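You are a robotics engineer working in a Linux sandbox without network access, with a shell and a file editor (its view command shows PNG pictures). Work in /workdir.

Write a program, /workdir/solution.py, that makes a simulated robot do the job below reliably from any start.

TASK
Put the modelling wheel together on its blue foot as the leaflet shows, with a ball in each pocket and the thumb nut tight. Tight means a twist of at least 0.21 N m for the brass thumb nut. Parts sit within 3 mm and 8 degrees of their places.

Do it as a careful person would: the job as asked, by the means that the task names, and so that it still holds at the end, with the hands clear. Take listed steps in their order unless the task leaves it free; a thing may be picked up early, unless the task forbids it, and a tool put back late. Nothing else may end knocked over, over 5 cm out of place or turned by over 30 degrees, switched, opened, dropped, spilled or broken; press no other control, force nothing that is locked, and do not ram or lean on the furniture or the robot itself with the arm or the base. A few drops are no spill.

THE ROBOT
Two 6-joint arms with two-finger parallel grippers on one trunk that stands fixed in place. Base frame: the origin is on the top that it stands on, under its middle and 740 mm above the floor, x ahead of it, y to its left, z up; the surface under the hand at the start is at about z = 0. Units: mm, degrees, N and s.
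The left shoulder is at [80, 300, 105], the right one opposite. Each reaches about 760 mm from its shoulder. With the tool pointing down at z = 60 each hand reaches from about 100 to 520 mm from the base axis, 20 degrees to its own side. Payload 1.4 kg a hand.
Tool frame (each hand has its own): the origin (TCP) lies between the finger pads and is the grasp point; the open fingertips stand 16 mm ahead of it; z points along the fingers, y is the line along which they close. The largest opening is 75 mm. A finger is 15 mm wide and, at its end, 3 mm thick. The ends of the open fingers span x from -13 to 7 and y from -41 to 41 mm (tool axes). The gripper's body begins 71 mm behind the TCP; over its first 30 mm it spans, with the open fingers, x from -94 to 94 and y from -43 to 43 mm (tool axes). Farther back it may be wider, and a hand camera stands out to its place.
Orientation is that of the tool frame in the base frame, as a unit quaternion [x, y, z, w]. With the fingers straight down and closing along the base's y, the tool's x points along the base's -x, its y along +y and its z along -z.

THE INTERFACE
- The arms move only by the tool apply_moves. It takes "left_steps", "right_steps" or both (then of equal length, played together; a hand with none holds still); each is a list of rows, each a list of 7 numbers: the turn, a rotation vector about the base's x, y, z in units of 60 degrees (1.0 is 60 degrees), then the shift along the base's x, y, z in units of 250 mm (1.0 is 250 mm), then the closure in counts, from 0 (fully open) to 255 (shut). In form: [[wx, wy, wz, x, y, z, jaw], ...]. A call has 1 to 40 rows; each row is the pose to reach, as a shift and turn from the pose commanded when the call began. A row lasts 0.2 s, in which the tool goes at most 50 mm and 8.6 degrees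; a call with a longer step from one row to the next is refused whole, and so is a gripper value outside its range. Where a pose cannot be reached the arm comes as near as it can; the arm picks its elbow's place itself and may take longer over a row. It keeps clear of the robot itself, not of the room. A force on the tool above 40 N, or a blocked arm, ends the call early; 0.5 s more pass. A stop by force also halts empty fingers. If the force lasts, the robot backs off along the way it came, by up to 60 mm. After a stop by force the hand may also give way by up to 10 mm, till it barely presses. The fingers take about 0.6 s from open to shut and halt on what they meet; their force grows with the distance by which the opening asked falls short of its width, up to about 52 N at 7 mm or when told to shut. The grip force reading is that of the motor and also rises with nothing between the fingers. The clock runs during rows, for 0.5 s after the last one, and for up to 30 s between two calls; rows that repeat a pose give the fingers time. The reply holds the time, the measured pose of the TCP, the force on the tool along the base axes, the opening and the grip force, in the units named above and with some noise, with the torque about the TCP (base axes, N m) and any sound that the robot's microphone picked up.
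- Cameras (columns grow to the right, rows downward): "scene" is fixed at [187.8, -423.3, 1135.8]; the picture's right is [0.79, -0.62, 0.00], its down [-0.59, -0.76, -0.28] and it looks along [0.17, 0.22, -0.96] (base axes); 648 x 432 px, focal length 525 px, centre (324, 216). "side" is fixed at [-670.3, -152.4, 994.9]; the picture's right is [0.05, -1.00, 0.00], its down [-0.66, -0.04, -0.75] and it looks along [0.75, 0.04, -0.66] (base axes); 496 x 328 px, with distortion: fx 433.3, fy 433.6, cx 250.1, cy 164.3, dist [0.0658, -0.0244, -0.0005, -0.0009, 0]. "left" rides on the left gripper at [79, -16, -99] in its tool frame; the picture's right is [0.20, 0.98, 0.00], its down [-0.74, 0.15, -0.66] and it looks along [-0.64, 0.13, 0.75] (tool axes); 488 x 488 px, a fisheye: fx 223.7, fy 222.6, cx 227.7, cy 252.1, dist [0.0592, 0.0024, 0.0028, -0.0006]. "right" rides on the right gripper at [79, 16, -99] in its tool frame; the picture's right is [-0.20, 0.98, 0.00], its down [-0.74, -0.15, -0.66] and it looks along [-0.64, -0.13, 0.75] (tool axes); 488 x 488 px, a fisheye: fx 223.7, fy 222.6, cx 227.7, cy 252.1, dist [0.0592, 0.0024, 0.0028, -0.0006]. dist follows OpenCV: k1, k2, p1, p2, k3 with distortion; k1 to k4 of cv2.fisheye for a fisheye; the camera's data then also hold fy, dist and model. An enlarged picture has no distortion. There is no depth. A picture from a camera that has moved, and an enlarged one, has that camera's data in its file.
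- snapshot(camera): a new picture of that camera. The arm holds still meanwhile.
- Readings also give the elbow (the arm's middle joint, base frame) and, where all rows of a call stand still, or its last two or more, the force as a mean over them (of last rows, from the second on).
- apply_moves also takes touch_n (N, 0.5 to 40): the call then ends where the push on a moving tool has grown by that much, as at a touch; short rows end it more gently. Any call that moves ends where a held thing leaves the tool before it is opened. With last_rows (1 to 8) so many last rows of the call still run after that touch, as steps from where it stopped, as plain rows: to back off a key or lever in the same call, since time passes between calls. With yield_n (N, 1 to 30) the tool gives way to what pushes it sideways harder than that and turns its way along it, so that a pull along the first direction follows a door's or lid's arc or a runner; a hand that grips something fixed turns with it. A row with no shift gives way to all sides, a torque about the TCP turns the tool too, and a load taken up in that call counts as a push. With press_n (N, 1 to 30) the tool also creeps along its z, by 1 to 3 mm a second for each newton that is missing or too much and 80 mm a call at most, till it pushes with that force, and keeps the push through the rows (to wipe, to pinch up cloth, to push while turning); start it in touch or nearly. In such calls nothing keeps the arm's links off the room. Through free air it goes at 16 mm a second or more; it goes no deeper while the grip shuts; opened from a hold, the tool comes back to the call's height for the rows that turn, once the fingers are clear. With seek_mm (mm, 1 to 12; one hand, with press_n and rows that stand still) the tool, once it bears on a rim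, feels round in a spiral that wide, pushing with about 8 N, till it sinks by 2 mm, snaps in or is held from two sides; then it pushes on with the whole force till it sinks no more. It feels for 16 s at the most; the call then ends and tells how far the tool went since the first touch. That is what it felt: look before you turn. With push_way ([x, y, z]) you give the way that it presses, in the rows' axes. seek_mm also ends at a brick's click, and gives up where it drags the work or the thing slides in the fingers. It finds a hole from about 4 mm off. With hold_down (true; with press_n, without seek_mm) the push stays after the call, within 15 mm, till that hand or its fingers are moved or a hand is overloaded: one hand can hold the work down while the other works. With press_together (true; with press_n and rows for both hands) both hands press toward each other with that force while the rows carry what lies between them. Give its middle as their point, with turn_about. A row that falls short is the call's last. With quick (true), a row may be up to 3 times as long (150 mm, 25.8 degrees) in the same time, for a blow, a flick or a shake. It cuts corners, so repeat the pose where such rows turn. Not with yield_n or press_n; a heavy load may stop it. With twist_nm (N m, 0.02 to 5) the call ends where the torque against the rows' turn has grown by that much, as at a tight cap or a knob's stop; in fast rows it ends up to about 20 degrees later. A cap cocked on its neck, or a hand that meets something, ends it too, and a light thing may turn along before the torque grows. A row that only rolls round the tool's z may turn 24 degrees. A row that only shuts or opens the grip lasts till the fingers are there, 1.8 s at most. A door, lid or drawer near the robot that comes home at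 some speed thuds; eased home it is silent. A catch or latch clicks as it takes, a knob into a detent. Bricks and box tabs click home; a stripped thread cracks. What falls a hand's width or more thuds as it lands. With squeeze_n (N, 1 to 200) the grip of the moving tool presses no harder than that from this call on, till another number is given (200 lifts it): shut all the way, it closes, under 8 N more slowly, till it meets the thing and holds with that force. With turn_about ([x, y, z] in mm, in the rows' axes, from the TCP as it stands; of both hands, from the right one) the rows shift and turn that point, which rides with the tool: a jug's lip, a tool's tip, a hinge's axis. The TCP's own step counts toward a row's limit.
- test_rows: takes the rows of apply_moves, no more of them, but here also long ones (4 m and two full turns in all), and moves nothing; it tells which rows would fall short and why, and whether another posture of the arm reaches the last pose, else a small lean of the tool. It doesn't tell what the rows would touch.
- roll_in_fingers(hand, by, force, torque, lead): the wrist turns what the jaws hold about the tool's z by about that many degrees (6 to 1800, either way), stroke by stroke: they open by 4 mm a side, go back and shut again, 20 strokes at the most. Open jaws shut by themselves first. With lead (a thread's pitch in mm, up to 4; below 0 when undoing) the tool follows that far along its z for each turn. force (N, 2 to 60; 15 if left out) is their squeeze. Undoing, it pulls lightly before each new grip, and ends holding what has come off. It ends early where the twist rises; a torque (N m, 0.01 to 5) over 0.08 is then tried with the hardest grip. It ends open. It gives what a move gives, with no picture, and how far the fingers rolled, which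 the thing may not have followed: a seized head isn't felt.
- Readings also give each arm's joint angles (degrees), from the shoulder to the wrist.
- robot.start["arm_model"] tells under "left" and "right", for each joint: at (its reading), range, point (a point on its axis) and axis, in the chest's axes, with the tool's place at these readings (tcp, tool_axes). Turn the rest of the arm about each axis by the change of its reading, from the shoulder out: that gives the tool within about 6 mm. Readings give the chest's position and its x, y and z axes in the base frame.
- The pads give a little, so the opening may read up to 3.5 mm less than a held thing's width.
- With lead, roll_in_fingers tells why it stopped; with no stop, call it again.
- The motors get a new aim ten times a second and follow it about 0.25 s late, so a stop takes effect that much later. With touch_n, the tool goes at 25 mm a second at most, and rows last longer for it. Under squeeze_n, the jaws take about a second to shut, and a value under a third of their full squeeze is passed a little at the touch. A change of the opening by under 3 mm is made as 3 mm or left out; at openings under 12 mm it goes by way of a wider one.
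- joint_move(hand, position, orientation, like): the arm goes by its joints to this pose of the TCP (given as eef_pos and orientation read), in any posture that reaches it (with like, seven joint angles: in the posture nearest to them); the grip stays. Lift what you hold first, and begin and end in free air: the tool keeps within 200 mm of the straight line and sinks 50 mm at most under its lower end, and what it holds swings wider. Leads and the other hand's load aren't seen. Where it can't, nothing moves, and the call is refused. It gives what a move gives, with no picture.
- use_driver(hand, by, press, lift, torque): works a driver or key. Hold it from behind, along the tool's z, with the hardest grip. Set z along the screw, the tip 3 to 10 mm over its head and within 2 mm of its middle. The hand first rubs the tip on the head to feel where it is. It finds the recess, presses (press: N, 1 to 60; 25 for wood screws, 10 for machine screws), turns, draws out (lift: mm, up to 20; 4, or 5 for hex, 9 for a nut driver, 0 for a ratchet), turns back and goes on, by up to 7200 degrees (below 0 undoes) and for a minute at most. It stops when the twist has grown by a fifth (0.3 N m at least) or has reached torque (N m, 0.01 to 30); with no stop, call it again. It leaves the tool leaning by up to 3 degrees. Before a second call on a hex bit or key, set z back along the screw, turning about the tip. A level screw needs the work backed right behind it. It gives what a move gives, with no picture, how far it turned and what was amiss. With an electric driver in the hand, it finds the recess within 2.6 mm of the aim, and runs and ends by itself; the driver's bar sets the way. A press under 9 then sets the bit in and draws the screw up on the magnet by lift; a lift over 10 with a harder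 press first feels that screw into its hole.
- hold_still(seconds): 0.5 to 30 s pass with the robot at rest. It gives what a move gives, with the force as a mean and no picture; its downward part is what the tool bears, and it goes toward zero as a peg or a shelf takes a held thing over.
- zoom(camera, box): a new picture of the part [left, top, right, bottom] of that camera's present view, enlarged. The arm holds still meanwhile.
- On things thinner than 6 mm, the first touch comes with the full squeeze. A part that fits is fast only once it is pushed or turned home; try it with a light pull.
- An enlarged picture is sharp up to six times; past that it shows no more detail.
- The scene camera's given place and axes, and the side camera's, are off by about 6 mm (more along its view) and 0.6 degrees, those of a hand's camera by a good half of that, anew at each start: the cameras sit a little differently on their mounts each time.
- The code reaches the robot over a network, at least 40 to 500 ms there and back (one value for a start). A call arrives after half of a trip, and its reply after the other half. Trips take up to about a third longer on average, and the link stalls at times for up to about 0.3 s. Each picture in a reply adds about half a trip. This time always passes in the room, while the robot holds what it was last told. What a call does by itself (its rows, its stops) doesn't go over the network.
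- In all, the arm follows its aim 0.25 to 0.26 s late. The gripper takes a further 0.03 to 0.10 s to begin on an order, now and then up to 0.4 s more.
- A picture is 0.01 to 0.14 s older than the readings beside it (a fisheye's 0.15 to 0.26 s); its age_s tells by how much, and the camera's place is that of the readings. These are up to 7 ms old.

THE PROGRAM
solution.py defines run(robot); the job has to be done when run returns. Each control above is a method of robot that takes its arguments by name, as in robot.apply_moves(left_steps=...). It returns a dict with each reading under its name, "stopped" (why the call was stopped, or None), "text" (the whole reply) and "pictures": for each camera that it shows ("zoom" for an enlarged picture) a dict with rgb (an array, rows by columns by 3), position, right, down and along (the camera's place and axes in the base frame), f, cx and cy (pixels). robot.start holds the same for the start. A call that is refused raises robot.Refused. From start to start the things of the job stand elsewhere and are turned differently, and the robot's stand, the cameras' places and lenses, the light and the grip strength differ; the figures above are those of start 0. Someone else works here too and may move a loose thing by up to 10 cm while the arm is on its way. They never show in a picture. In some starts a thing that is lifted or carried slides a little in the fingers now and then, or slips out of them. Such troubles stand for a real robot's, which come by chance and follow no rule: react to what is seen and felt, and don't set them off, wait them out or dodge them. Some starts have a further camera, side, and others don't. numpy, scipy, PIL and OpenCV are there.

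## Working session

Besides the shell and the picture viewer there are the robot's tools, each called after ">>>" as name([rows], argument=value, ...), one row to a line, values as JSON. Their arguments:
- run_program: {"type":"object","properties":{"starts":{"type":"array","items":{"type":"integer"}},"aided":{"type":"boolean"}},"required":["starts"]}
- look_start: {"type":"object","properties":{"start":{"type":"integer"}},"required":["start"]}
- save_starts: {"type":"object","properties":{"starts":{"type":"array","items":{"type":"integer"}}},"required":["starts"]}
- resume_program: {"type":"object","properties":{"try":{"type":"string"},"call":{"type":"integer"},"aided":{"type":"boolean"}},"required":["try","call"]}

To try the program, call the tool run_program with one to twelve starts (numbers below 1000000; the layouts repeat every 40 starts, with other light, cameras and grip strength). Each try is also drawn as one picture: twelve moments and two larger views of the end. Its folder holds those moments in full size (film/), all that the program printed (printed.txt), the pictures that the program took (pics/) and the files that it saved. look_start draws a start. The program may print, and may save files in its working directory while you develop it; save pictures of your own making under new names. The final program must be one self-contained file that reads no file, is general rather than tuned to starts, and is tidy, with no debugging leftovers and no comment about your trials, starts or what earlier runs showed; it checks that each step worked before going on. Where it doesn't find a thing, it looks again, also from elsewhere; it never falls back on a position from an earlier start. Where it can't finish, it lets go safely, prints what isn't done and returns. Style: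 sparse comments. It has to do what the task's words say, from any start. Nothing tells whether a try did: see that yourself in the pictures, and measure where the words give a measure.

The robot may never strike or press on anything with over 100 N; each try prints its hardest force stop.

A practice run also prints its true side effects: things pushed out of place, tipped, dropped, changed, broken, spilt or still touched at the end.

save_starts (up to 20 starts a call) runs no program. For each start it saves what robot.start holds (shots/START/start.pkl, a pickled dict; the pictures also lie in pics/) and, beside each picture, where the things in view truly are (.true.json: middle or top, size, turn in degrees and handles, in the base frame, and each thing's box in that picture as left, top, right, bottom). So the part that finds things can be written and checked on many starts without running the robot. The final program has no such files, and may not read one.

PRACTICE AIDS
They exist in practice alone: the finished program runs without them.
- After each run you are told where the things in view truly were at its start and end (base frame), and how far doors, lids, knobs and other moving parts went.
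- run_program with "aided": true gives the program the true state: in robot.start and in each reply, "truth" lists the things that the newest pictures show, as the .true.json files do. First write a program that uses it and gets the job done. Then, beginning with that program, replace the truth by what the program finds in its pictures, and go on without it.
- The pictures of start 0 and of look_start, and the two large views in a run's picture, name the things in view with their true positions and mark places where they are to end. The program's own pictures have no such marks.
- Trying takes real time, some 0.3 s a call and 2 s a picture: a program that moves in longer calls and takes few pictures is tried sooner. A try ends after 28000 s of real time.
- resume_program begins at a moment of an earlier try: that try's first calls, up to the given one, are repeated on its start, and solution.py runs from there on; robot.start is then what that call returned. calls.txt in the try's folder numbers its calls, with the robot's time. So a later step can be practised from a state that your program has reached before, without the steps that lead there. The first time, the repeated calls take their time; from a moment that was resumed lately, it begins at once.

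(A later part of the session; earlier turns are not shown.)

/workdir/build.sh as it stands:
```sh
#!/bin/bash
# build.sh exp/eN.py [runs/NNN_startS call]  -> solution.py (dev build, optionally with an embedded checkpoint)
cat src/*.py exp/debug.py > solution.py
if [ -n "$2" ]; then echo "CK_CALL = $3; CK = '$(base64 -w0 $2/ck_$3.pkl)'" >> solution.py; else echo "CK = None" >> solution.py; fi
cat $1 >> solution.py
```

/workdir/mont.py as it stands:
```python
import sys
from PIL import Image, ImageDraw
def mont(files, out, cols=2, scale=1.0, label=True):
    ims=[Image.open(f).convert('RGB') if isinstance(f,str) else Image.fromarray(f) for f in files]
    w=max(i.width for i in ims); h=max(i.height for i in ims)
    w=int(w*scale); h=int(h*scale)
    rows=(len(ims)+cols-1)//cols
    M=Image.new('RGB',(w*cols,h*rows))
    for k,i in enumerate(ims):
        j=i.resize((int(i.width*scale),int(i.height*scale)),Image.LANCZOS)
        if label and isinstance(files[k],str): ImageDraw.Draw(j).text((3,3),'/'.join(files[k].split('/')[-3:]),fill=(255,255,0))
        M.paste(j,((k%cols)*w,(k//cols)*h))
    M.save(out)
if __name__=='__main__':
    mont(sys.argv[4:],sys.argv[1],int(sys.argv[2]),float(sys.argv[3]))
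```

>>> run_program(starts=[3,7,12,15,16,17,18,8], aided=true)

```text
start 3: the program ran to its end; ended at 1314 s after 820 calls; force stops 0; side effects: none; picture: runs/018_start3/film.png
truly, at the start (base frame, mm): brass ball cage middle [339.0, 35.0, 24.0], turned -45.0 degrees; steel ball middle [273.0, 102.0, 24.0], turned -40.0 degrees; steel ball middle [185.0, 155.0, 10.0], turned -121.0 degrees; steel ball middle [571.0, -69.0, 10.0], turned 127.0 degrees; steel ball middle [95.0, 31.0, 10.0], turned 36.0 degrees; steel ball middle [398.0, -67.0, 10.0], turned 55.0 degrees; steel ball middle [169.0, -121.0, 10.0], turned -96.0 degrees; aluminium turning plate middle [484.0, -360.0, 12.0], turned 140.0 degrees; steel collar middle [466.0, -107.0, 5.0], turned 159.0 degrees; round plywood top middle [776.0, -403.0, 48.0], turned -141.0 degrees; brass thumb nut middle [260.0, 185.0, 14.0], turned 41.0 degrees; iron wheel foot middle [396.0, -212.0, 44.0], turned -45.0 degrees; bearing board middle [279.0, 28.0, 13.0], turned -45.0 degrees; leaflet middle [627.0, 78.0, 133.0], turned -40.0 degrees
truly, at the end (base frame, mm): brass ball cage middle [396.0, -212.0, 32.0], turned -78.0 degrees; steel ball middle [367.0, -179.0, 32.0], turned -20.0 degrees; steel ball middle [353.0, -221.0, 32.0], turned 168.0 degrees; steel ball middle [409.0, -170.0, 32.0], turned 123.0 degrees; steel ball middle [382.0, -254.0, 32.0], turned -153.0 degrees; steel ball middle [439.0, -203.0, 32.0], turned 72.0 degrees; steel ball middle [425.0, -245.0, 32.0], turned -175.0 degrees; aluminium turning plate middle [396.0, -212.0, 54.0], turned 147.0 degrees; steel collar middle [396.0, -212.0, 71.0], turned -78.0 degrees; round plywood top middle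 [776.0, -403.0, 48.0], turned -141.0 degrees; brass thumb nut middle [397.0, -212.0, 81.0], turned -117.0 degrees
ld, *a, **k))
                                                                 ~^^^^^^^^^^^^^^
  File "solution.py", line 1880, in _
    if time.time() - _t0 > CAP[0]: raise RuntimeError('dev time cap')
                                   ^^^^^^^^^^^^^^^^^^^^^^^^^^^^^^^^^^
RuntimeError: dev time cap

254:the nut is not where it was; 315:the nut is not on the spindle; 436:the nut does not screw down; 532:the nut does not screw down; 630:the nut does not screw down; 725:the nut does not screw down; 817:the nut does not screw down real 1400 cpu 108

start 7: the program ran to its end; ended at 977 s after 706 calls; force stops 0; side effects: none; picture: runs/018_start7/film.png
truly, at the start (base frame, mm): brass ball cage middle [415.0, 135.0, 24.0], turned -90.0 degrees; steel ball middle [469.0, 231.0, 24.0], turned 114.0 degrees; steel ball middle [195.0, 102.0, 10.0], turned -27.0 degrees; steel ball middle [255.0, 312.0, 10.0], turned 58.0 degrees; steel ball middle [487.0, 43.0, 10.0], turned -133.0 degrees; steel ball middle [227.0, 44.0, 10.0], turned 166.0 degrees; steel ball middle [322.0, -220.0, 10.0], turned -169.0 degrees; aluminium turning plate middle [246.0, -421.0, 12.0], turned 50.0 degrees; steel collar middle [313.0, 317.0, 5.0], turned 171.0 degrees; round plywood top middle [566.0, -392.0, 48.0], turned 160.0 degrees; brass thumb nut middle [239.0, 240.0, 14.0], turned 96.0 degrees; bearing board middle [368.0, 172.0, 13.0], turned -90.0 degrees; iron wheel foot middle [280.0, -80.0, 44.0], turned -90.0 degrees; leaflet middle [644.0, -35.0, 133.0], turned -84.0 degrees
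truly, at the end (base frame, mm): brass ball cage middle [280.0, -80.0, 32.0], turned -90.0 degrees; steel ball middle [236.0, -80.0, 32.0], turned 11.0 degrees; steel ball middle [259.0, -42.0, 32.0], turned -36.0 degrees; steel ball middle [259.0, -118.0, 32.0], turned -33.0 degrees; steel ball middle [302.0, -117.0, 32.0], turned 166.0 degrees; steel ball middle [303.0, -42.0, 32.0], turned 169.0 degrees; steel ball middle [324.0, -79.0, 32.0], turned -172.0 degrees; aluminium turning plate middle [280.0, -79.0, 54.0], turned 122.0 degrees; steel collar middle [280.0, -80.0, 71.0], turned 23.0 degrees; round plywood top middle [566.0, -392.0, 48.0], turned 160.0 degrees; brass thumb nut middle [239.0, 240.0, 14.0], turned 96.0 degrees; bearing board middle [367.0, 172.0, 13.0], turned -90.0 degrees
Not done: nut, top (the nut is not where it was).
265:the fingers met something over the; 276:the nut is not where it was; 292:the fingers met something over the; 303:the nut is not where it was; 382:the fingers met something over the; 395:the fingers met something over the; 406:the nut is not where it was; 487:the fingers met something over the; 500:the fingers met something over the; 511:the nut is not where it was; 590:the nut is not where it  real 924 cpu 221

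start 12: the program ran to its end; ended at 878 s after 598 calls; force stops 0; side effects: none; picture: runs/018_start12/film.png
truly, at the start (base frame, mm): brass ball cage middle [269.0, 106.0, 24.0], turned -45.0 degrees; steel ball middle [218.0, -16.0, 24.0], turned -16.0 degrees; steel ball middle [23.0, 100.0, 10.0], turned -8.0 degrees; steel ball middle [151.0, 227.0, 10.0], turned -179.0 degrees; steel ball middle [44.0, 170.0, 10.0], turned -47.0 degrees; steel ball middle [137.0, -81.0, 10.0], turned -134.0 degrees; steel ball middle [523.0, -44.0, 10.0], turned 169.0 degrees; aluminium turning plate middle [440.0, -330.0, 12.0], turned 44.0 degrees; steel collar middle [491.0, 26.0, 5.0], turned 41.0 degrees; round plywood top middle [759.0, -300.0, 48.0], turned -3.0 degrees; brass thumb nut middle [405.0, -42.0, 6.0], turned -131.0 degrees; iron wheel foot middle [325.0, -141.0, 44.0], turned -45.0 degrees; bearing board middle [209.0, 99.0, 13.0], turned -45.0 degrees; leaflet middle [535.0, 175.0, 133.0], turned -43.0 degrees
truly, at the end (base frame, mm): brass ball cage middle [326.0, -141.0, 32.0], turned -90.0 degrees; steel ball middle [347.0, -102.0, 32.0], turned -6.0 degrees; steel ball middle [348.0, -179.0, 32.0], turned -97.0 degrees; steel ball middle [281.0, -141.0, 32.0], turned 50.0 degrees; steel ball middle [79.0, 182.0, 10.0], turned 169.0 degrees; steel ball middle [369.0, -141.0, 32.0], turned -180.0 degrees; steel ball middle [303.0, -104.0, 32.0], turned 180.0 degrees; aluminium turning plate middle [440.0, -330.0, 12.0], turned 44.0 degrees; steel collar middle [491.0, 26.0, 5.0], turned 41.0 degrees; round plywood top middle [759.0, -300.0, 48.0], turned -3.0 degrees; brass thumb nut middle [405.0, -42.0,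 6.0], turned -131.0 degrees; bearing board middle [209.0, 99.0, 13.0], turned -45.0 degrees; iron wheel foot middle [325.0, -141.0, 44.0], turned -45.0 degrees
Not done: ball, plate, collar, nut, top (the ball was missed).
163:the ball was missed; 185:the held thing left the tool; the ; 215:the ball was missed; 238:the ball was missed; 262:the ball was missed; 286:the ball was missed; 310:the ball was missed; 332:the ball was missed; 354:the ball was missed; 376:the ball was missed; 398:the ball was missed; 420:the ball was missed; 442:the ball was missed; 464:the ball was missed; 486:the ball was missed; 497:the ri real 751 cpu 154

start 15: the program ran to its end; ended at 704 s after 444 calls; force stops 0; side effects: none; picture: runs/018_start15/film.png
truly, at the start (base frame, mm): brass ball cage middle [433.0, 202.0, 16.0], turned -32.0 degrees; steel ball middle [344.0, -63.0, 10.0], turned -28.0 degrees; steel ball middle [461.0, 41.0, 24.0], turned 3.0 degrees; steel ball middle [462.0, -32.0, 24.0], turned -156.0 degrees; steel ball middle [285.0, 221.0, 10.0], turned 38.0 degrees; steel ball middle [498.0, -37.0, 10.0], turned -91.0 degrees; steel ball middle [229.0, -4.0, 10.0], turned 7.0 degrees; aluminium turning plate middle [243.0, -407.0, 12.0], turned -78.0 degrees; steel collar middle [455.0, -177.0, 5.0], turned 23.0 degrees; round plywood top middle [416.0, -642.0, 48.0], turned -115.0 degrees; brass thumb nut middle [158.0, 50.0, 6.0], turned 90.0 degrees; iron wheel foot middle [280.0, -180.0, 44.0], turned -90.0 degrees; bearing board middle [368.0, 72.0, 13.0], turned -90.0 degrees; leaflet middle [638.0, -167.0, 133.0], turned -88.0 degrees
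truly, at the end (base frame, mm): brass ball cage middle [280.0, -180.0, 32.0], turned -155.0 degrees; steel ball middle [324.0, -185.0, 32.0], turned -104.0 degrees; steel ball middle [254.0, -216.0, 32.0], turned -73.0 degrees; steel ball middle [298.0, -221.0, 32.0], turned -174.0 degrees; steel ball middle [237.0, -176.0, 32.0], turned -32.0 degrees; steel ball middle [263.0, -141.0, 32.0], turned -67.0 degrees; steel ball middle [306.0, -145.0, 32.0], turned 95.0 degrees; aluminium turning plate middle [280.0, -180.0, 54.0], turned -30.0 degrees; steel collar middle [280.0, -180.0, 70.0], turned 12.0 degrees; round plywood top middle [280.0, -179.0, 97.0], turned -22.0 degrees; brass thumb nut middle [280.0, -180.0, 81.0], turned 16.0 degrees; iron wheel foot middle [280.0, -180.0, 44.0], turned -90.0 degrees; lid middle [260.0, 880.0, 106.0], turned -90.0 degrees
The wheel is assembled and the nut is tight.
405:the held thing left the tool; the  real 702 cpu 80

start 16: the program ran to its end; ended at 943 s after 807 calls; force stops 0; side effects: none; picture: runs/018_start16/film.png
truly, at the start (base frame, mm): brass ball cage middle [359.0, 62.0, 24.0], turned -89.0 degrees; steel ball middle [247.0, 64.0, 10.0], turned -133.0 degrees; steel ball middle [177.0, -16.0, 10.0], turned 15.0 degrees; steel ball middle [463.0, -64.0, 10.0], turned -104.0 degrees; steel ball middle [392.0, -230.0, 10.0], turned 30.0 degrees; steel ball middle [442.0, -166.0, 10.0], turned -109.0 degrees; steel ball middle [419.0, -72.0, 10.0], turned 43.0 degrees; aluminium turning plate middle [409.0, -365.0, 12.0], turned -17.0 degrees; steel collar middle [352.0, 267.0, 5.0], turned 63.0 degrees; round plywood top middle [297.0, -655.0, 48.0], turned 103.0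 degrees; brass thumb nut middle [171.0, 110.0, 6.0], turned -25.0 degrees; iron wheel foot middle [280.0, -180.0, 44.0], turned -90.0 degrees; bearing board middle [376.0, 56.0, 13.0], turned -88.0 degrees; leaflet middle [622.0, -86.0, 133.0], turned -89.0 degrees
truly, at the end (base frame, mm): brass ball cage middle [281.0, -180.0, 32.0], turned -105.0 degrees; steel ball middle [247.0, 64.0, 10.0], turned -133.0 degrees; steel ball middle [292.0, -222.0, 32.0], turned -42.0 degrees; steel ball middle [237.0, -169.0, 32.0], turned 42.0 degrees; steel ball middle [312.0, -149.0, 32.0], turned 1.0 degrees; steel ball middle [323.0, -192.0, 32.0], turned -103.0 degrees; steel ball middle [268.0, -138.0, 32.0], turned 163.0 degrees; aluminium turning plate middle [409.0, -365.0, 12.0], turned -17.0 degrees; steel collar middle [352.0, 267.0, 5.0], turned 63.0 degrees; round plywood top middle [297.0, -655.0, 48.0], turned 103.0 degrees; brass thumb nut middle [171.0, 110.0, 6.0], turned -25.0 degrees; iron wheel foot middle [280.0, -180.0, 44.0], turned -90.0 degrees; clay slip tub middle [260.0, 880.0, 54.0], turned -90.0 degrees
Not done: ball, plate, collar, nut, top (no ball was found).
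161:the ball is not where it was; 195:the ball is not where it was; 217:the ball is not where it was; 295:the fingers met something over the; 311:the ball is not where it was; 413:the ball is not where it was; 546:the ball is not where it was; 679:no ball was found; 807:no ball was found real 940 cpu 208

start 17: the program ran to its end; ended at 751 s after 409 calls; force stops 0; side effects: none; picture: runs/018_start17/film.png
truly, at the start (base frame, mm): brass ball cage middle [344.0, 163.0, 22.0], turned -125.0 degrees; steel ball middle [217.0, 186.0, 10.0], turned 172.0 degrees; steel ball middle [320.0, 33.0, 24.0], turned 57.0 degrees; steel ball middle [463.0, -112.0, 10.0], turned -167.0 degrees; steel ball middle [550.0, -89.0, 10.0], turned -3.0 degrees; steel ball middle [300.0, -114.0, 10.0], turned 61.0 degrees; steel ball middle [411.0, -122.0, 10.0], turned -49.0 degrees; aluminium turning plate middle [503.0, -402.0, 12.0], turned 54.0 degrees; steel collar middle [253.0, 91.0, 19.0], turned 65.0 degrees; round plywood top middle [824.0, -384.0, 48.0], turned -166.0 degrees; brass thumb nut middle [200.0, -150.0, 6.0], turned 152.0 degrees; iron wheel foot middle [396.0, -212.0, 44.0], turned -45.0 degrees; bearing board middle [285.0, 44.0, 13.0], turned -46.0 degrees; leaflet middle [715.0, 13.0, 133.0], turned -44.0 degrees
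truly, at the end (base frame, mm): brass ball cage middle [396.0, -212.0, 32.0], turned -169.0 degrees; steel ball middle [362.0, -241.0, 32.0], turned -173.0 degrees; steel ball middle [355.0, -197.0, 32.0], turned -29.0 degrees; steel ball middle [438.0, -227.0, 32.0], turned 170.0 degrees; steel ball middle [404.0, -256.0, 32.0], turned -36.0 degrees; steel ball middle [389.0, -169.0, 32.0], turned 167.0 degrees; steel ball middle [430.0, -184.0, 32.0], turned -109.0 degrees; aluminium turning plate middle [396.0, -213.0, 54.0], turned 75.0 degrees; steel collar middle [396.0, -212.0, 70.0], turned 43.0 degrees; round plywood top middle [396.0, -213.0, 97.0], turned -124.0 degrees; brass thumb nut middle [396.0, -212.0, 81.0], turned 104.0 degrees; iron wheel foot middle [396.0, -212.0, 44.0], turned -45.0 degrees
The wheel is assembled and the nut is tight.
 real 760 cpu 82

start 18: the program ran to its end; ended at 18 s after 8 calls; force stops 0; side effects: none; picture: runs/018_start18/film.png
truly, at the start (base frame, mm): brass ball cage middle [437.0, 28.0, 24.0], turned -84.0 degrees; steel ball middle [378.0, 216.0, 10.0], turned -133.0 degrees; steel ball middle [300.0, -84.0, 10.0], turned 116.0 degrees; steel ball middle [285.0, 6.0, 24.0], turned -94.0 degrees; steel ball middle [440.0, -134.0, 10.0], turned -173.0 degrees; steel ball middle [482.0, -125.0, 10.0], turned 158.0 degrees; steel ball middle [204.0, -35.0, 10.0], turned 124.0 degrees; aluminium turning plate middle [243.0, -387.0, 12.0], turned 7.0 degrees; steel collar middle [115.0, 108.0, 5.0], turned 92.0 degrees; round plywood top middle [478.0, -535.0, 48.0], turned -155.0 degrees; brass thumb nut middle [454.0, 146.0, 20.0], turned -167.0 degrees; iron wheel foot middle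 [280.0, -180.0, 44.0], turned -90.0 degrees; bearing board middle [385.0, 60.0, 13.0], turned -84.0 degrees; leaflet middle [639.0, -149.0, 133.0], turned -90.0 degrees
truly, at the end (base frame, mm): brass ball cage middle [437.0, 28.0, 24.0], turned -84.0 degrees; steel ball middle [378.0, 216.0, 10.0], turned -133.0 degrees; steel ball middle [300.0, -84.0, 10.0], turned 116.0 degrees; steel ball middle [440.0, -134.0, 10.0], turned -173.0 degrees; steel ball middle [482.0, -125.0, 10.0], turned 158.0 degrees; steel ball middle [204.0, -35.0, 10.0], turned 124.0 degrees; aluminium turning plate middle [243.0, -387.0, 12.0], turned 7.0 degrees; steel collar middle [115.0, 108.0, 5.0], turned 92.0 degrees; round plywood top middle [478.0, -535.0, 48.0], turned -155.0 degrees; brass thumb nut middle [454.0, 146.0, 20.0], turned -167.0 degrees
Not done: cage, ball, plate, collar, nut, top (the leaflet was not found).
6:the leaflet was not found real 16 cpu 3

start 8: the program ran to its end; ended at 590 s after 370 calls; force stops 0; side effects: none; picture: runs/018_start8/film.png
truly, at the start (base frame, mm): brass ball cage middle [367.0, 5.0, 24.0], turned -86.0 degrees; steel ball middle [156.0, -76.0, 10.0], turned 84.0 degrees; steel ball middle [451.0, -159.0, 10.0], turned 172.0 degrees; steel ball middle [281.0, -108.0, 10.0], turned -41.0 degrees; steel ball middle [244.0, 199.0, 10.0], turned 70.0 degrees; steel ball middle [405.0, -174.0, 10.0], turned 63.0 degrees; steel ball middle [428.0, -228.0, 10.0], turned 156.0 degrees; aluminium turning plate middle [251.0, -431.0, 12.0], turned -59.0 degrees; steel collar middle [344.0, -178.0, 5.0], turned 73.0 degrees; round plywood top middle [388.0, -710.0, 48.0], turned 52.0 degrees; brass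 thumb nut middle [232.0, 57.0, 20.0], turned -65.0 degrees; iron wheel foot middle [230.0, -230.0, 44.0], turned -90.0 degrees; leaflet middle [596.0, -149.0, 133.0], turned -94.0 degrees; bearing board middle [316.0, 39.0, 13.0], turned -86.0 degrees
truly, at the end (base frame, mm): brass ball cage middle [231.0, -230.0, 32.0], turned -140.0 degrees; steel ball middle [246.0, -188.0, 32.0], turned 98.0 degrees; steel ball middle [216.0, -271.0, 32.0], turned 161.0 degrees; steel ball middle [274.0, -222.0, 32.0], turned -106.0 degrees; steel ball middle [187.0, -238.0, 32.0], turned -35.0 degrees; steel ball middle [259.0, -264.0, 32.0], turned 68.0 degrees; steel ball middle [202.0, -196.0, 32.0], turned 149.0 degrees; aluminium turning plate middle [230.0, -230.0, 54.0], turned -13.0 degrees; steel collar middle [230.0, -230.0, 70.0], turned 53.0 degrees; round plywood top middle [231.0, -230.0, 97.0], turned 115.0 degrees; brass thumb nut middle [230.0, -230.0, 81.0], turned -122.0 degrees; iron wheel foot middle [230.0, -230.0, 44.0], turned -90.0 degrees
The wheel is assembled and the nut is tight.
 real 608 cpu 65
```

```bash
cd /workdir
awk -F'[][]' '$2>=225 && $2<=440' runs/018_start3/log.txt | grep -E "TROUBLE|TRUE nut|spindle|twist|PLAN|WEAK|note.*nut|grip nut|lower" | cut -c1-175 | head -70
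```

```text
[231] lower 82 [ 0.6  0.6 -0.3]
[232] lower 67.8 [ 0.8 -0.2  1. ]
[238] spindle right collar q 0.97 b 0.98 seen 1.0 off [0.2 0.9 0.1] tilt 0.48
[238] PLAN nut [273.9 199.   15.2] left 9.84 (0.5, np.int64(-52)) 46.6 [-13.3 -28.4  62.9 -66.3  21.5  30.3] cpu 3.83
[254] WEAK nut 0.2 0.25 1.0
[254] TROUBLE the nut is not where it was
[257] WEAK foot 0.63 0.63 1.0
[260] spindle scene nut q 0.52 b 0.0 seen 1.0 off [3.6 1.5 2.3] tilt 0.21
[266] note scene nut q 0.78 seen 1.0 shift [ 7.8 -9.2 -0.1] tilt 89.54 mark [266.6 184.6  29.2] local [ 0. -0.  0.] 89.55
[266] PLAN nut [266.6 184.6  29.2] left 10.26 (0.5, np.int64(-52)) 46.6 [-17.8 -32.   61.9 -65.2  21.6  22.7] cpu 5.76
[268] note left nut q 0.88 seen 1.0 shift [-10.2   1.  -13.2] tilt 89.75 mark [256.4 185.6  16. ] local [ 0. -0. -0.] 89.75
[268] PLAN nut [256.4 185.6  16. ] left 10.61 (0.5, np.int64(-66)) 46.6 [-25.4 -20.9  54.9 -58.   12.1  18.1] cpu 3.14
[270] note left nut q 0.9 seen 1.0 shift [ 0.1 -0.2 -0. ] tilt 89.76 mark [256.5 185.4  16. ] local [ 0. -0. -0.] 89.76
[272] note left nut q 0.91 seen 1.0 shift [ 0.1 -0.   0. ] tilt 89.58 mark [256.5 185.4  16. ] local [ 0.  0. -0.] 89.58
[277] grip nut q 0.97 seen 0.63 d [ 0.1 -0.  -1.5] [-0.  -0.3 -0.1]
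[284] PLAN nut [120. -60.   0.] right 0.32 (0.5, 8) 46.6 [ 69.4   0.5  37.7 -41.    3.9  39.7] cpu 1.35
[287] TRUE nut [124. -64.   6.] tilt 0
[287] note right nut q 0.95 seen 1.0 shift [ 7.   3.4 -0. ] tilt 0.05 mark [127.  -56.6  -0. ] local [-0. -0.  0.] 0.01
[289] note right nut q 0.98 seen 1.0 shift [-0.1  0.1 -0.3] tilt 0.03 mark [126.9 -56.5  -0. ] local [-0.1  0.  -0.1] 0.0
[296] grip nut q 1.0 seen 0.7 d [ 0.1 -0.   0. ] [ 0.1 -0.1 -0. ]
[299] grip nut q 0.97 seen 0.69 d [ 0.4  0.1 -0.5] [ 0.2  0.4 -0. ]
[302] grip nut q 0.99 seen 0.7 d [-0.8 -0.2  1.2] [ 0.  -0.8 -0. ]
[306] lower 84.5 [-2.3 -0.7  2.6]
[307] lower 84.5 [-2.5  0.3  2.2]
[309] lower 84.5 [-1.7 -0.8  1.8]
[315] spindle right nut q 0.45 b 0.0 seen 1.0 off [ 1.  -4.9 -2. ] tilt 0.62
[315] TROUBLE the nut is not on the spindle
[317] spindle scene nut q 0.58 b 0.0 seen 1.0 off [1.6 3.9 2.1] tilt 0.26
[318] WEAK foot 0.69 0.69 1.0
[321] spindle scene nut q 0.53 b 0.0 seen 1.0 off [ 0.8 -1.1 -0. ] tilt 0.18
[328] note scene nut q 0.97 seen 1.0 shift [0. 0. 0.] tilt 0.05 mark [ 342.8 -220.4   49.5] local [ 0. -0. -0.] 0.01
[328] PLAN nut [ 342.8 -220.4   49.5] right 0.4 (0.5, 8) 46.6 [ 12.   10.9  15.  -29.1   3.3  27.2] cpu 1.28
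[331] note right nut q 0.93 seen 1.0 shift [ 0.3  0.4 -0. ] tilt 0.04 mark [ 342.9 -220.4   49.5] local [ 0.4  0.2 -0.4] 0.01
[333] note right nut q 0.93 seen 1.0 shift [ 0.9 -0.6 -0.5] tilt 0.04 mark [ 342.9 -220.4   49.5] local [ 0.7 -0.6 -0.5] 0.0
[341] grip nut q 0.95 seen 0.67 d [ 0.3 -0.1 -1.5] [ 0.3 -0.3 -0. ]
[344] grip nut q 0.89 seen 0.68 d [ 0.1 -0.  -0.1] [-0.2  0.2  0. ]
[347] grip nut q 0.97 seen 0.68 d [ 0.5  0.2 -0.7] [-0.3  0.3  0. ]
[349] lower 84.5 [-0.6  0.2 -1.3]
[355] spindle right nut q 0.89 b 0.95 seen 1.0 off [1.5 0.4 0.3] tilt 0.45
[360]    . r 30 [0.6 0.5 0. ] 255 {'twist_nm': 0.15} p [ 396.6 -214.6   92.1] F [1.3 0.  1.3] tz 0.0 w 28.2 g 30.1 t 605.4 
[363] spindle right nut q 0.93 b 0.96 seen 1.0 off [ 1.9 -0.4  0.2] tilt 0.42
[368]    . r 30 [ 0.5  0.6 -1.2] 255 {'twist_nm': 0.15} p [ 395.5 -215.3   92.7] F [ 0.3 -0.4  5. ] tz 0.0 w 28.1 g 28.3 t 623.0 
[371] spindle right nut q 0.91 b 0.95 seen 1.0 off [ 1.1 -1.7  0.7] tilt 1.06
[375] twist -0.02
[376] twist -0.01
[377] twist 0.0
[378] twist 0.0
[379] twist 0.03
[380] twist 0.03
[381] twist -0.02
[384] spindle right nut q 0.85 b 0.92 seen 1.0 off [ 1.9 -1.5  0.7] tilt 0.55
[386] twist -0.02
[387] twist 0.0
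[388] twist 0.02
[389] twist 0.02
[390] twist 0.01
[391] twist 0.02
[392] twist -0.02
[395] spindle right nut q 0.92 b 0.96 seen 0.97 off [ 1.7 -0.3  0.4] tilt 0.4
[399] twist 0.01
[400] twist 0.0
[401] twist 0.0
[402] twist 0.01
[403] twist -0.01
[404] twist 0.05
[405] twist 0.0
[408] spindle right nut q 0.93 b 0.96 seen 1.0 off [ 2.4 -1.7  0.7] tilt 0.64
[411] twist -0.01
[412] twist 0.02
[413] twist 0.01
```

```bash
cd /workdir && awk -F'[][]' '($2>=296 && $2<=315) || ($2>=342 && $2<=355)' runs/018_start3/log.txt | cut -c1-185; cd runs/018_start3; python3 ../../mont.py /tmp/m.png 4 .62 $(ls v0254* v0298* v0301* v0302* v0315* v0347* v0355* v0*nut.jpg 2>/dev/null| head -1) $(ls v0254* v0298* v0302* v0315* v0343* v0347* v0355*)
```

```text
[296] grip nut q 1.0 seen 0.7 d [ 0.1 -0.   0. ] [ 0.1 -0.1 -0. ]
[297]    . r 19 [ 262.5 -140.    68. ] 255  p [ 393.1 -217.   119.7] F [-1.4  0.3 -1. ] tz 0.0 w 29.6 g 51.3 t 510.4 
[298] note right foot q 0.82 seen 0.77 shift [ 0.9  0.6 -0.2] tilt 0.33 mark [ 396.9 -204.5   -0. ] local [ 0.7  0.5 -0.2] 0.09
[299] grip nut q 0.97 seen 0.69 d [ 0.4  0.1 -0.5] [ 0.2  0.4 -0. ]
[300]    . r 4 [ 4.3  1.4 -9.5] 255  p [ 399.  -213.8  110.7] F [-2.3 -0.5 -0.8] tz -0.02 w 29.6 g 51.2 t 512.8 
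[301] note right foot q 0.84 seen 0.77 shift [ 0.2  0.3 -0.1] tilt 0.35 mark [ 397.1 -204.3   -0. ] local [0.1 0.1 0. ] 0.12
[302] grip nut q 0.99 seen 0.7 d [-0.8 -0.2  1.2] [ 0.  -0.8 -0. ]
[303]    . r 2 [-3.3 -2.2 -0.6] 255  p [ 396.6 -216.2  108.6] F [ 0.4  0.1 -0.9] tz -0.02 w 29.6 g 51.0 t 514.8 
[304]    . r 2 [-0.9  0.2  1.5] 255  p [ 396.2 -215.8  109.3] F [-0.1 -0.2 -0.1] tz -0.02 w 29.6 g 51.0 t 515.9 
[305]    . r 2 [-0.5 -0.2  0.8] 255  p [ 394.7 -216.   109.3] F [-0.9 -0.1 -1.8] tz -0.02 w 29.6 g 51.0 t 517.0 
[306]    . r 3 [ 1.   0.  -5.2] 255 {'touch_n': 7} p [ 393.4 -216.6  106.8] F [1.6 0.7 3.6] tz 0.02 w 29.6 g 51.4 t 518.3 
[306] lower 84.5 [-2.3 -0.7  2.6]
[307]    . r 2 [ 2.3  0.6 -2.7] 255 {'touch_n': 7} p [ 393.2 -215.7  106.4] F [-0.4 -0.8  6.1] tz 0.01 w 29.6 g 50.6 t 519.4 
[307] lower 84.5 [-2.5  0.3  2.2]
[308]    . r 34 [0. 0. 0.] 255  p [ 394.  -217.   106.2] F [-2.1  0.1  5.1] tz -0.03 w 29.6 g 51.0 t 526.9 
[309]    . r 2 [ 1.7  1.  -2.1] 255 {'touch_n': 7} p [ 394.  -216.8  106. ] F [-0.6  0.  10.1] tz 0.0 w 29.6 g 51.1 t 528.1 
[309] lower 84.5 [-1.7 -0.8  1.8]
[310]    . r 4 [ 1.7  0.8 -4.4] 255 {'touch_n': 7} p [ 392.4 -217.4  106.8] F [-1.4 -0.3 -0.6] tz -0.02 w 29.6 g 50.6 t 529.6 ["stopped in row 4 (right hand): the force on the tool chan
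[311]    . r 2 [0. 0. 0.] 120  p [ 392.5 -216.9  106.4] F [-1.3 -0.1 -0.4] tz 0.0 w 39.6 g 0.0 t 530.9 
[312]    . r 4 [ 0.1 -0.  25. ] 120  p [ 395.7 -217.   130.6] F [-1.4  0.2 -0.8] tz -0.01 w 39.6 g 0.0 t 532.4 
[313]    . r 21 [-0.8  0.2 -6.3] 120  p [ 393.1 -216.   123.8] F [1.2 1.1 0.1] tz -0.01 w 39.6 g 0.0 t 537.4 
[314]    . r 2 [0. 0. 0.] 112  p [ 393.3 -216.   124.2] F [-1.  -1.1 -0.5] tz -0.01 w 42.6 g 0.1 t 538.5 
[315] spindle right nut q 0.45 b 0.0 seen 1.0 off [ 1.  -4.9 -2. ] tilt 0.62
[315] TROUBLE the nut is not on the spindle
[342]    . r 10 [51.7 13.3 19.8] 255  p [ 396.7 -216.4  116.2] F [-2.  -0.2  0.5] tz -0.04 w 29.8 g 51.1 t 576.7 
[343] note right foot q 0.9 seen 0.79 shift [-0.4  1.2 -0.2] tilt 0.06 mark [ 395.9 -206.6   -0. ] local [-0.4  1.  -0.2] 0.03
[344] grip nut q 0.89 seen 0.68 d [ 0.1 -0.  -0.1] [-0.2  0.2  0. ]
[345]    . r 3 [-0.4  2.2 -7.1] 255  p [ 395.  -214.3  109.8] F [ 0.  -0.2 -0.9] tz -0.01 w 29.8 g 51.2 t 578.8 
[346] note right foot q 0.89 seen 0.75 shift [-0.4  0.9 -0.2] tilt 0.01 mark [ 395.8 -206.6   -0. ] local [-0.3  0.8 -0.1] 0.01
[347] grip nut q 0.97 seen 0.68 d [ 0.5  0.2 -0.7] [-0.3  0.3  0. ]
[348]    . r 2 [ 1.8 -0.  -2.8] 255  p [ 396.9 -214.   107.4] F [ 0.8 -0.6  0.9] tz -0.02 w 29.8 g 51.2 t 580.8 
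[349]    . r 3 [-0.1 -0.3 -6.4] 255 {'touch_n': 7} p [ 396.2 -214.1   99.7] F [ 0.4  0.8 -1.4] tz 0.0 w 29.8 g 50.9 t 582.1 
[349] lower 84.5 [-0.6  0.2 -1.3]
[350]    . r 2 [ 0.6 -0.2 -1.2] 255 {'touch_n': 7} p [ 397.  -214.4  100. ] F [-1.8 -0.5 -1.1] tz 0.03 w 29.8 g 51.1 t 583.2 
[351]    . r 2 [0. 0. 0.] 120  p [ 396.9 -214.4  100. ] F [-0.5 -0.1  1.1] tz 0.01 w 39.8 g 0.1 t 584.5 
[352]    . r 4 [ 0.1 -0.  25. ] 120  p [ 398.1 -213.9  125.7] F [-1.1  0.2 -0.2] tz 0.0 w 39.8 g 0.0 t 586.0 
[353]    . r 21 [-3.2 -2.5 -1.4] 120  p [ 394.8 -217.1  121.2] F [-0.2  0.5 -0.2] tz 0.0 w 39.8 g 0.0 t 591.0 
[354]    . r 2 [0. 0. 0.] 112  p [ 394.9 -217.1  121.5] F [0.4 0.6 1. ] tz -0.04 w 42.8 g 0.0 t 592.1 
[355] spindle right nut q 0.89 b 0.95 seen 1.0 off [1.5 0.4 0.3] tilt 0.45
```

View /tmp/m.png

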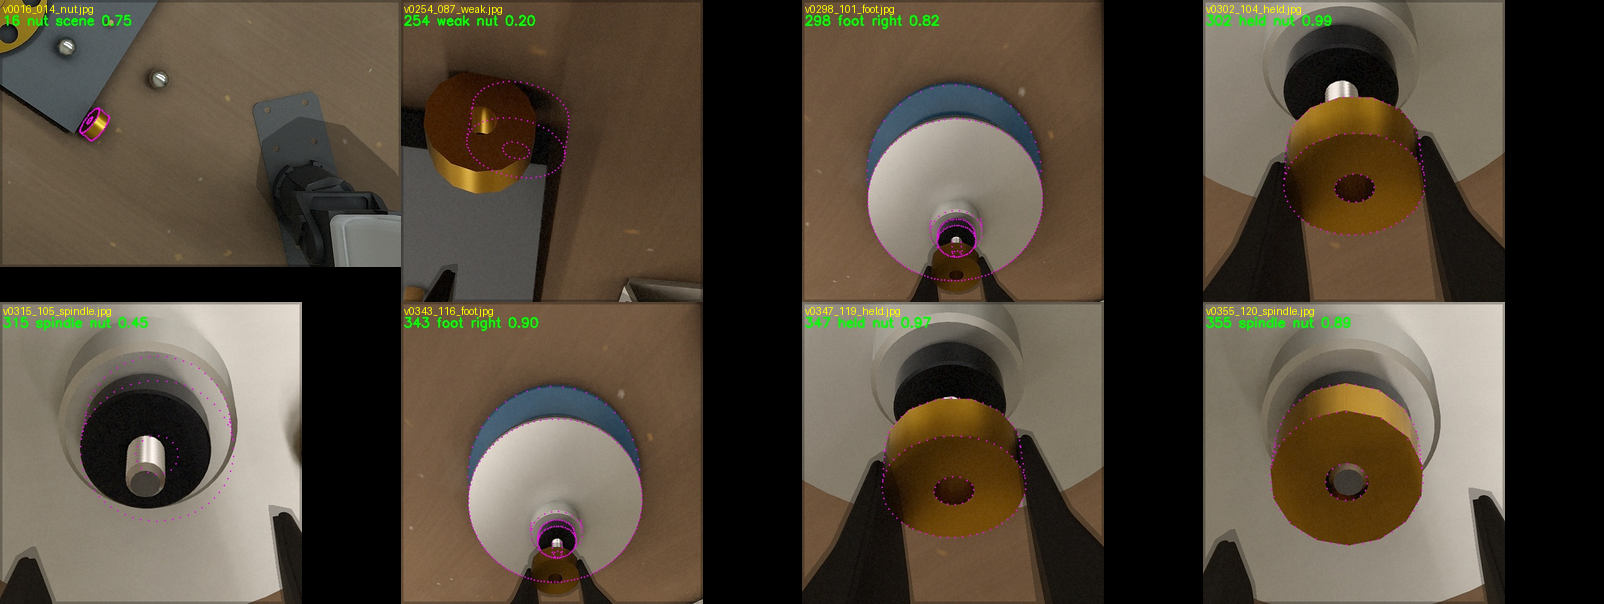

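```bash
cd /workdir && cat > exp/e9.py <<'E'
def run(robot):
    r=robot.snapshot(camera='right')
    print([t for t in r['truth'] if 'nut' in t['name'] or 'collar' in t['name']])
E
./build.sh exp/e9.py; awk -F'[][]' '($2>=256 && $2<=277)' runs/018_start7/log.txt | grep -v "note scene [fbt]" | cut -c1-200; echo;  awk -F'[][]' '($2>=156 && $2<=163)||($2>=229 && $2<=238)' runs/018_start12/log.txt | cut -c1-180; grep -h calib runs/018_start{7,12}/log.txt | cut -c1-200; grep TROUBLE runs/018_start12/log.txt | tail -6 | cut -c1-150
```

```text
[256]    . r 5 [19.1 18.4 -0.8] 129  p [297.3 -61.2 132.9] F [-0.7 -1.5 -1. ] tz 0.02 w 36.8 g 0.2 t 441.9 
[257]    . r 2 [0. 0. 0.] 0  p [298.2 -61.6 133.1] F [-1.3 -0.3  0. ] tz -0.02 w 74.8 g 0.0 t 443.4 
[258] spindle right collar q 0.96 b 0.98 seen 1.0 off [-0.6 -0.3 -0.5] tilt 0.37
[258] CHECKPOINT nut
[258] PLAN nut [236.2 239.5  15.7] left 14.24 (0.5, np.int64(-52)) 46.6 [-37.4 -49.9  68.  -54.2 -23.9 -36.8] cpu 3.6
[259]    . r 23 [-203.5 -435.4   24.9] 0  p [  94.6 -498.3  158.9] F [-0.2 -0.3  0.2] tz -0.02 w 74.8 g 0.1 t 452.9 
[260]    . l 16 [  69.4 -248.1  -65. ] 129  p [229.6 225.6  93.3] F [ 0.  -0.7  1.1] tz -0.01 w 37.4 g 0.1 t 456.9 
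[261]    . l 2 [0. 0. 0.] 97  p [229.5 225.4  93.1] F [ 0.5  0.  -0.1] tz -0.01 w 46.4 g 0.1 t 458.2 
[262] note left nut q 0.92 seen 1.0 shift [-7.8 -0.4 -1.5] tilt 90.54 mark [228.4 239.1  14.2] local [-0. -0. -0.] 90.54
[263]    . l 4 [ -9.   -2.6 -26.8] 97  p [219.9 223.4  66.4] F [0.4 0.1 0.3] tz 0.04 w 46.4 g 0.0 t 460.6 
[264] note left nut q 0.91 seen 1.0 shift [-0.2 -0.9 -0.1] tilt 90.03 mark [228.2 238.2  14.1] local [-0. -0. -0.] 90.03
[265]    . l 6 [  0.5  -1.4 -24.3] 97 {'touch_n': 10} p [220.7 221.1  53.2] F [0.1 0.6 1.5] tz -0.07 w 46.4 g 0.0 t 463.1 ["left hand out of reach, approached as far as the arm can: row 5 (row 5: the 
[265] TROUBLE the fingers met something over the nut
[266]    . l 12 [ 0.6  0.6 81.1] 97  p [221.5 221.3 134.8] F [ 0.4  1.2 -0.8] tz 0.0 w 46.4 g 0.0 t 466.3 
[267]    . l 14 [-61.5 251.9  23.2] 97  p [159.1 474.5 157.9] F [-0.6 -1.6  0.3] tz 0.01 w 46.4 g 0.1 t 469.9 
[271] note scene nut q 0.89 seen 1.0 shift [6.9 0.1 1.1] tilt 89.95 mark [235.1 238.3  15.3] local [ 0. -0.  0.] 89.95
[272] spindle scene nut q 0.58 b 0.0 seen 1.0 off [-3.3 -1.2 13.6] tilt 0.06
[272] PLAN nut [235.1 238.3  15.3] left 11.09 (0.5, np.int64(-44)) 46.6 [-52.6 -55.8  71.6 -50.6 -37.4 -49.7] cpu 4.4
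[273]    . l 17 [  57.3 -255.6  -65.7] 97  p [217.5 219.6  93.2] F [-0.9 -1.   0.4] tz 0.06 w 46.4 g 0.0 t 482.5 
[274] note left nut q 0.87 seen 1.0 shift [-1.9  1.  -1.7] tilt 90.41 mark [233.2 239.3  13.6] local [-0. -0. -0.] 90.41
[275]    . l 4 [ -3.9  -0.4 -28.9] 97  p [210.3 215.8  66.8] F [-1.   4.5 27.5] tz -0.58 w 46.4 g 0.0 t 485.0 
[276] WEAK nut 0.21 0.22 1.0
[276] TROUBLE the nut is not where it was
[277]    . l 10 [ 0.8  0.6 66.5] 97  p [214.  218.4 130.1] F [ 0.4  0.1 -1.2] tz 0.02 w 46.4 g 0.1 t 488.7 

[156]    . r 5 [ -2.1   1.  -23. ] 133  p [ 35.6 168.6  72.3] F [ 0.4 -0.8 -0.5] tz 0.02 w 36.1 g 0.1 t 235.6 ["right hand out of reach, approached as far as the arm can: row 1 (ro
[157]    . r 5 [ -2.1   1.  -21.6] 133  p [ 35.6 168.6  72.2] F [-0.3 -0.5  1.5] tz -0.01 w 36.1 g 0.1 t 236.3 ["right hand out of reach, approached as far as the arm can: row 1 (r
[158]    . r 10 [ -2.3   1.1 -40.6] 133 {'touch_n': 10} p [ 35.7 168.9  70.9] F [ 0.1 -1.9  0.1] tz 0.01 w 36.1 g 0.1 t 237.1 ["right hand out of reach, approached as far as the ar
[159]    . r 8 [ -2.4   0.8 -39.3] 133  p [ 35.7 168.9  71. ] F [-0.7 -1.5  0.1] tz 0.03 w 36.1 g 0.0 t 237.9 ["right hand out of reach, approached as far as the arm can: row 1 (ro
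[160]    . r 8 [ -2.4   0.8 -39.4] 133  p [ 35.7 169.   71. ] F [-0.2 -1.1  0.3] tz 0.02 w 36.1 g 0.0 t 238.7 ["right hand out of reach, approached as far as the arm can: row 1 (ro
[161]    . r 8 [ -2.4   0.7 -39.4] 133  p [ 35.7 169.   71. ] F [-0.3 -0.9 -0.6] tz 0.02 w 36.1 g 0.1 t 239.5 ["right hand out of reach, approached as far as the arm can: row 1 (ro
[162]    . r 3 [0. 0. 0.] 255 {'squeeze_n': 200} p [ 34.8 168.3  69.6] F [0.2 0.6 0.2] tz 0.03 w 0.0 g 40.0 t 240.9 
[163]    . r 2 [0. 0. 0.] 133  p [ 35.2 168.5  69.7] F [ 0.3 -0.5  0.1] tz -0.01 w 36.0 g 0.1 t 242.1 
[163] TROUBLE the ball was missed
[229]    . r 4 [ -1.4   2.1 -32.5] 133  p [ 69.8 181.4  77.7] F [-0.1 -0.5  7.3] tz 0.04 w 35.9 g 0.1 t 344.7 ["right hand out of reach, approached as far as the arm can: row 1 (ro
[230] note right ball q 0.69 seen 1.0 shift [-0.7  0.4 -0.6] tilt 0.0 mark [ 81.  183.7  -0.4] local [-0.6  0.3 -0.4] 0.0
[231]    . r 6 [ -1.8   1.3 -28.7] 133  p [ 69.8 181.4  77.6] F [-0.8  0.1  8.2] tz 0.04 w 35.9 g 0.0 t 345.9 ["right hand out of reach, approached as far as the arm can: row 1 (ro
[232]    . r 6 [ -1.8   1.3 -28.6] 133  p [ 69.8 181.4  77.6] F [ 1.  -0.8  7.6] tz 0.05 w 35.9 g 0.1 t 346.7 ["right hand out of reach, approached as far as the arm can: row 1 (ro
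[233]    . r 11 [ -2.    1.5 -47.6] 133 {'touch_n': 10} p [ 69.8 181.4  77.6] F [ 0.2 -1.   6.7] tz 0.03 w 35.9 g 0.1 t 347.5 ["right hand out of reach, approached as far as the ar
[234]    . r 9 [ -2.    1.5 -47.6] 133  p [ 69.8 181.3  77.6] F [ 1.  -1.2  6.5] tz 0.04 w 35.9 g 0.0 t 348.3 ["right hand out of reach, approached as far as the arm can: row 1 (ro
[235]    . r 9 [ -2.    1.6 -47.6] 133  p [ 69.8 181.3  77.6] F [ 0.4 -0.9  6.2] tz 0.02 w 35.9 g 0.0 t 349.1 ["right hand out of reach, approached as far as the arm can: row 1 (ro
[236]    . r 9 [ -2.    1.6 -47.6] 133  p [ 69.8 181.3  77.6] F [-0.2 -0.6  6.9] tz 0.02 w 35.9 g 0.1 t 349.9 ["right hand out of reach, approached as far as the arm can: row 1 (ro
[237]    . r 3 [0. 0. 0.] 255 {'squeeze_n': 200} p [ 68.  182.6  76.7] F [-0.2 -1.1  0.7] tz 0.0 w 0.0 g 41.0 t 351.3 
[238]    . r 2 [0. 0. 0.] 133  p [ 73.5 177.1  73.4] F [ 1.5 -0.4  0.2] tz 0.01 w 35.9 g 0.1 t 352.8 
[238] TROUBLE the ball was missed
[29] calib right [-2.7 -0.  -0.9] [-0.1 -1.   0.   0.   0.2 -0.2  0.4 -0.8 -1.7  0.   0.   0.1  0.4  1.4 -0. ] [ 0.3 -0.7 -0. ] [ 0.   0.1 -1.2] mount [-2.6  0.8  1. ]
[146] calib left [ 0.6 -0.4 -3.2] [ 0.  -0.9  0.   0.  -0.   0.4  6.1 -0.4 -0.   0.   0.   0.1  0.3  1.8 -0. ] [ 0.1 -0.3  0.2] [ 0.  -0.   0.2] mount [ 0.4  0.7 -3.3]
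[28] calib right [ 2.3  4.2 -2.3] [-0.1 -0.8  0.   0.  -0.  -0.3  1.5  3.4 -1.2  0.   0.   0.1  0.4  1.7  0. ] [-0.3 -0.5 -0. ] [-0.  -0.  -0.8] mount [ 1.2  0.6 -1.5]
[497] TROUBLE the right arm did not arrive
[519] TROUBLE the ball was missed
[541] TROUBLE the ball was missed
[552] TROUBLE the right arm did not arrive
[574] TROUBLE the ball was missed
[596] TROUBLE the ball was missed
```

>>> resume_program(try="018_start3", call=354, aided=true)

```text
start 3: the program ran to its end; ended at 592 s after 1 calls; force stops 0; side effects: none; picture: runs/019_start3/film.png
truly, at the start (base frame, mm): brass ball cage middle [339.0, 35.0, 24.0], turned -45.0 degrees; steel ball middle [273.0, 102.0, 24.0], turned -40.0 degrees; steel ball middle [185.0, 155.0, 10.0], turned -121.0 degrees; steel ball middle [571.0, -69.0, 10.0], turned 127.0 degrees; steel ball middle [95.0, 31.0, 10.0], turned 36.0 degrees; steel ball middle [398.0, -67.0, 10.0], turned 55.0 degrees; steel ball middle [169.0, -121.0, 10.0], turned -96.0 degrees; aluminium turning plate middle [484.0, -360.0, 12.0], turned 140.0 degrees; steel collar middle [466.0, -107.0, 5.0], turned 159.0 degrees; round plywood top middle [776.0, -403.0, 48.0], turned -141.0 degrees; brass thumb nut middle [260.0, 185.0, 14.0], turned 41.0 degrees; iron wheel foot middle [396.0, -212.0, 44.0], turned -45.0 degrees; bearing board middle [279.0, 28.0, 13.0], turned -45.0 degrees; leaflet middle [627.0, 78.0, 133.0], turned -40.0 degrees
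truly, at the end (base frame, mm): brass ball cage middle [396.0, -212.0, 32.0], turned -75.0 degrees; steel ball middle [365.0, -181.0, 32.0], turned -13.0 degrees; steel ball middle [353.0, -223.0, 32.0], turned 180.0 degrees; steel ball middle [407.0, -169.0, 32.0], turned 126.0 degrees; steel ball middle [384.0, -255.0, 32.0], turned -147.0 degrees; steel ball middle [438.0, -200.0, 32.0], turned 74.0 degrees; steel ball middle [427.0, -244.0, 32.0], turned -168.0 degrees; aluminium turning plate middle [396.0, -212.0, 54.0], turned 153.0 degrees; steel collar middle [396.0, -212.0, 71.0], turned 143.0 degrees; round plywood top middle [776.0, -403.0, 48.0], turned -141.0 degrees; brass thumb nut middle [396.0, -212.0, 81.0], turned 155.0 degrees; iron wheel foot middle [396.0, -212.0, 44.0], turned -45.0 degrees; bearing board middle [279.0, 28.0, 13.0], turned -45.0 degrees; leaflet middle [627.0, 78.0, 133.0], turned -40.0 degrees
[{'name': 'steel collar', 'centre': [396.0, -212.0, 71.0], 'size': [28.0, 28.0, 9.0], 'yaw': 143.0, 'tilt': 0, 'foot_top_z': [66.0, 75.0]}, {'name': 'brass thumb nut', 'centre': [396.0, -212.0, 81.0], 'size': [31.0, 31.0, 12.0], 'yaw': 155.0, 'tilt': 180, 'foot_top_z': [75.0, 87.0]}]
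```

```bash
cd /workdir
grep -h "out of reach" runs/018_start{7,12,16,3,15,17}/log.txt | sed 's/.*\["//' | sed 's/[0-9]\+/N/g' | cut -c1-330 | sort | uniq -c | sort -rn | head -5; grep -E "^\[(265|275)\]" runs/018_start7/log.txt | cut -c130-600; grep -E "PLAN|TRUE" runs/018_start12/log.txt | sed -n 7,16p | cut -c1-150;  python3 mont.py /tmp/m.png 3 .75 runs/018_start7/v0271* runs/018_start7/v0274* runs/018_start7/v0276* $(ls runs/018_start12/v01[56]*ball* | head -3)
```

```text
    129 right hand out of reach, approached as far as the arm can: row N (row N: the arm would meet the robot's body; short by N.N mm and N.N degrees)"]
      6 left hand out of reach, approached as far as the arm can: row N (row N: the arm would meet the robot's body; short by N.N mm and N.N degrees)", "stopped in row N (left hand): the force on the tool changed by as much as was asked (hand on the robot's body); the commanded pose now lies on the row's line, as far along as the tool g
      2 [N]    . r N [ N.N -N.N N.N] N  p [ N.N N.N  N.N] F [-N.N -N.N -N.N] tz -N.N w N.N g N.N t N.N ['right hand out of reach, approached as far as the arm can: row N (row N: the arm would meet the other arm; short by N.N mm and N.N degrees)']
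      2 [N]    . r N [ N.N -N.N N.N] N  p [ N.N N.   N.N] F [-N.N -N.N -N.N] tz -N.N w N.N g N.N t N.N ['right hand out of reach, approached as far as the arm can: row N (row N: the arm would meet the other arm; short by N.N mm and N.N degrees)']
      1 right hand out of reach, approached as far as the arm can: row N (row N: the arm would meet the robot's body; short by N.N mm and N.N degrees)", 'the right forearm leant on something, up to N N']
hand out of reach, approached as far as the arm can: row 5 (row 5: the arm would meet the robot's body; short by 6.0 mm and 0.0 degrees)", "stopped in row 5 (left hand): the force on the tool changed by as much as was asked (hand on the robot's body); the commanded pose now lies on the row's line, as far along as the tool got"]


[111] TRUE ball [ 303. -104.   32.] tilt 28
[111] PLAN ball [ 18.6 101.4   0. ] right 1.19 (0, 8) 36 [ 97.4  31.4  -4.4 -35.6  -8.9 -35.1] cpu 2.09
[129] TRUE ball [ 348. -179.   32.] tilt 45
[129] PLAN ball [147.7 225.2   0. ] right 3.23 (0, 32) 36 [ 74.8  49.7 -32.7 -36.9 -31.5 -53.6] cpu 2.47
[150] TRUE ball [ 281. -141.   32.] tilt 32
[150] PLAN ball [ 43.3 172.7   0. ] right 2.36 (0, 24) 36 [ 90.6  31.8  -3.4 -54.5  -9.7 -10.7] cpu 1.89
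[173] PLAN ball [ 44.7 172.7   0.2] right 2.52 (0, 24) 36 [ 93.9  33.4  -6.3 -49.9   9.2  34.1] cpu 1.91
[190] TRUE ball [ 79. 182.  10.] tilt 109
[202] PLAN ball [ 84.7 181.3  -0. ] right 2.6 (0, 24) 36 [ 88.7  35.   -8.8 -50.1   7.4  29.2] cpu 1.8
[225] PLAN ball [ 81.1 183.6  -0.2] right 2.57 (0, 24) 36 [ 88.2  34.5  -7.5 -53.    1.5  14.7] cpu 1.65
```

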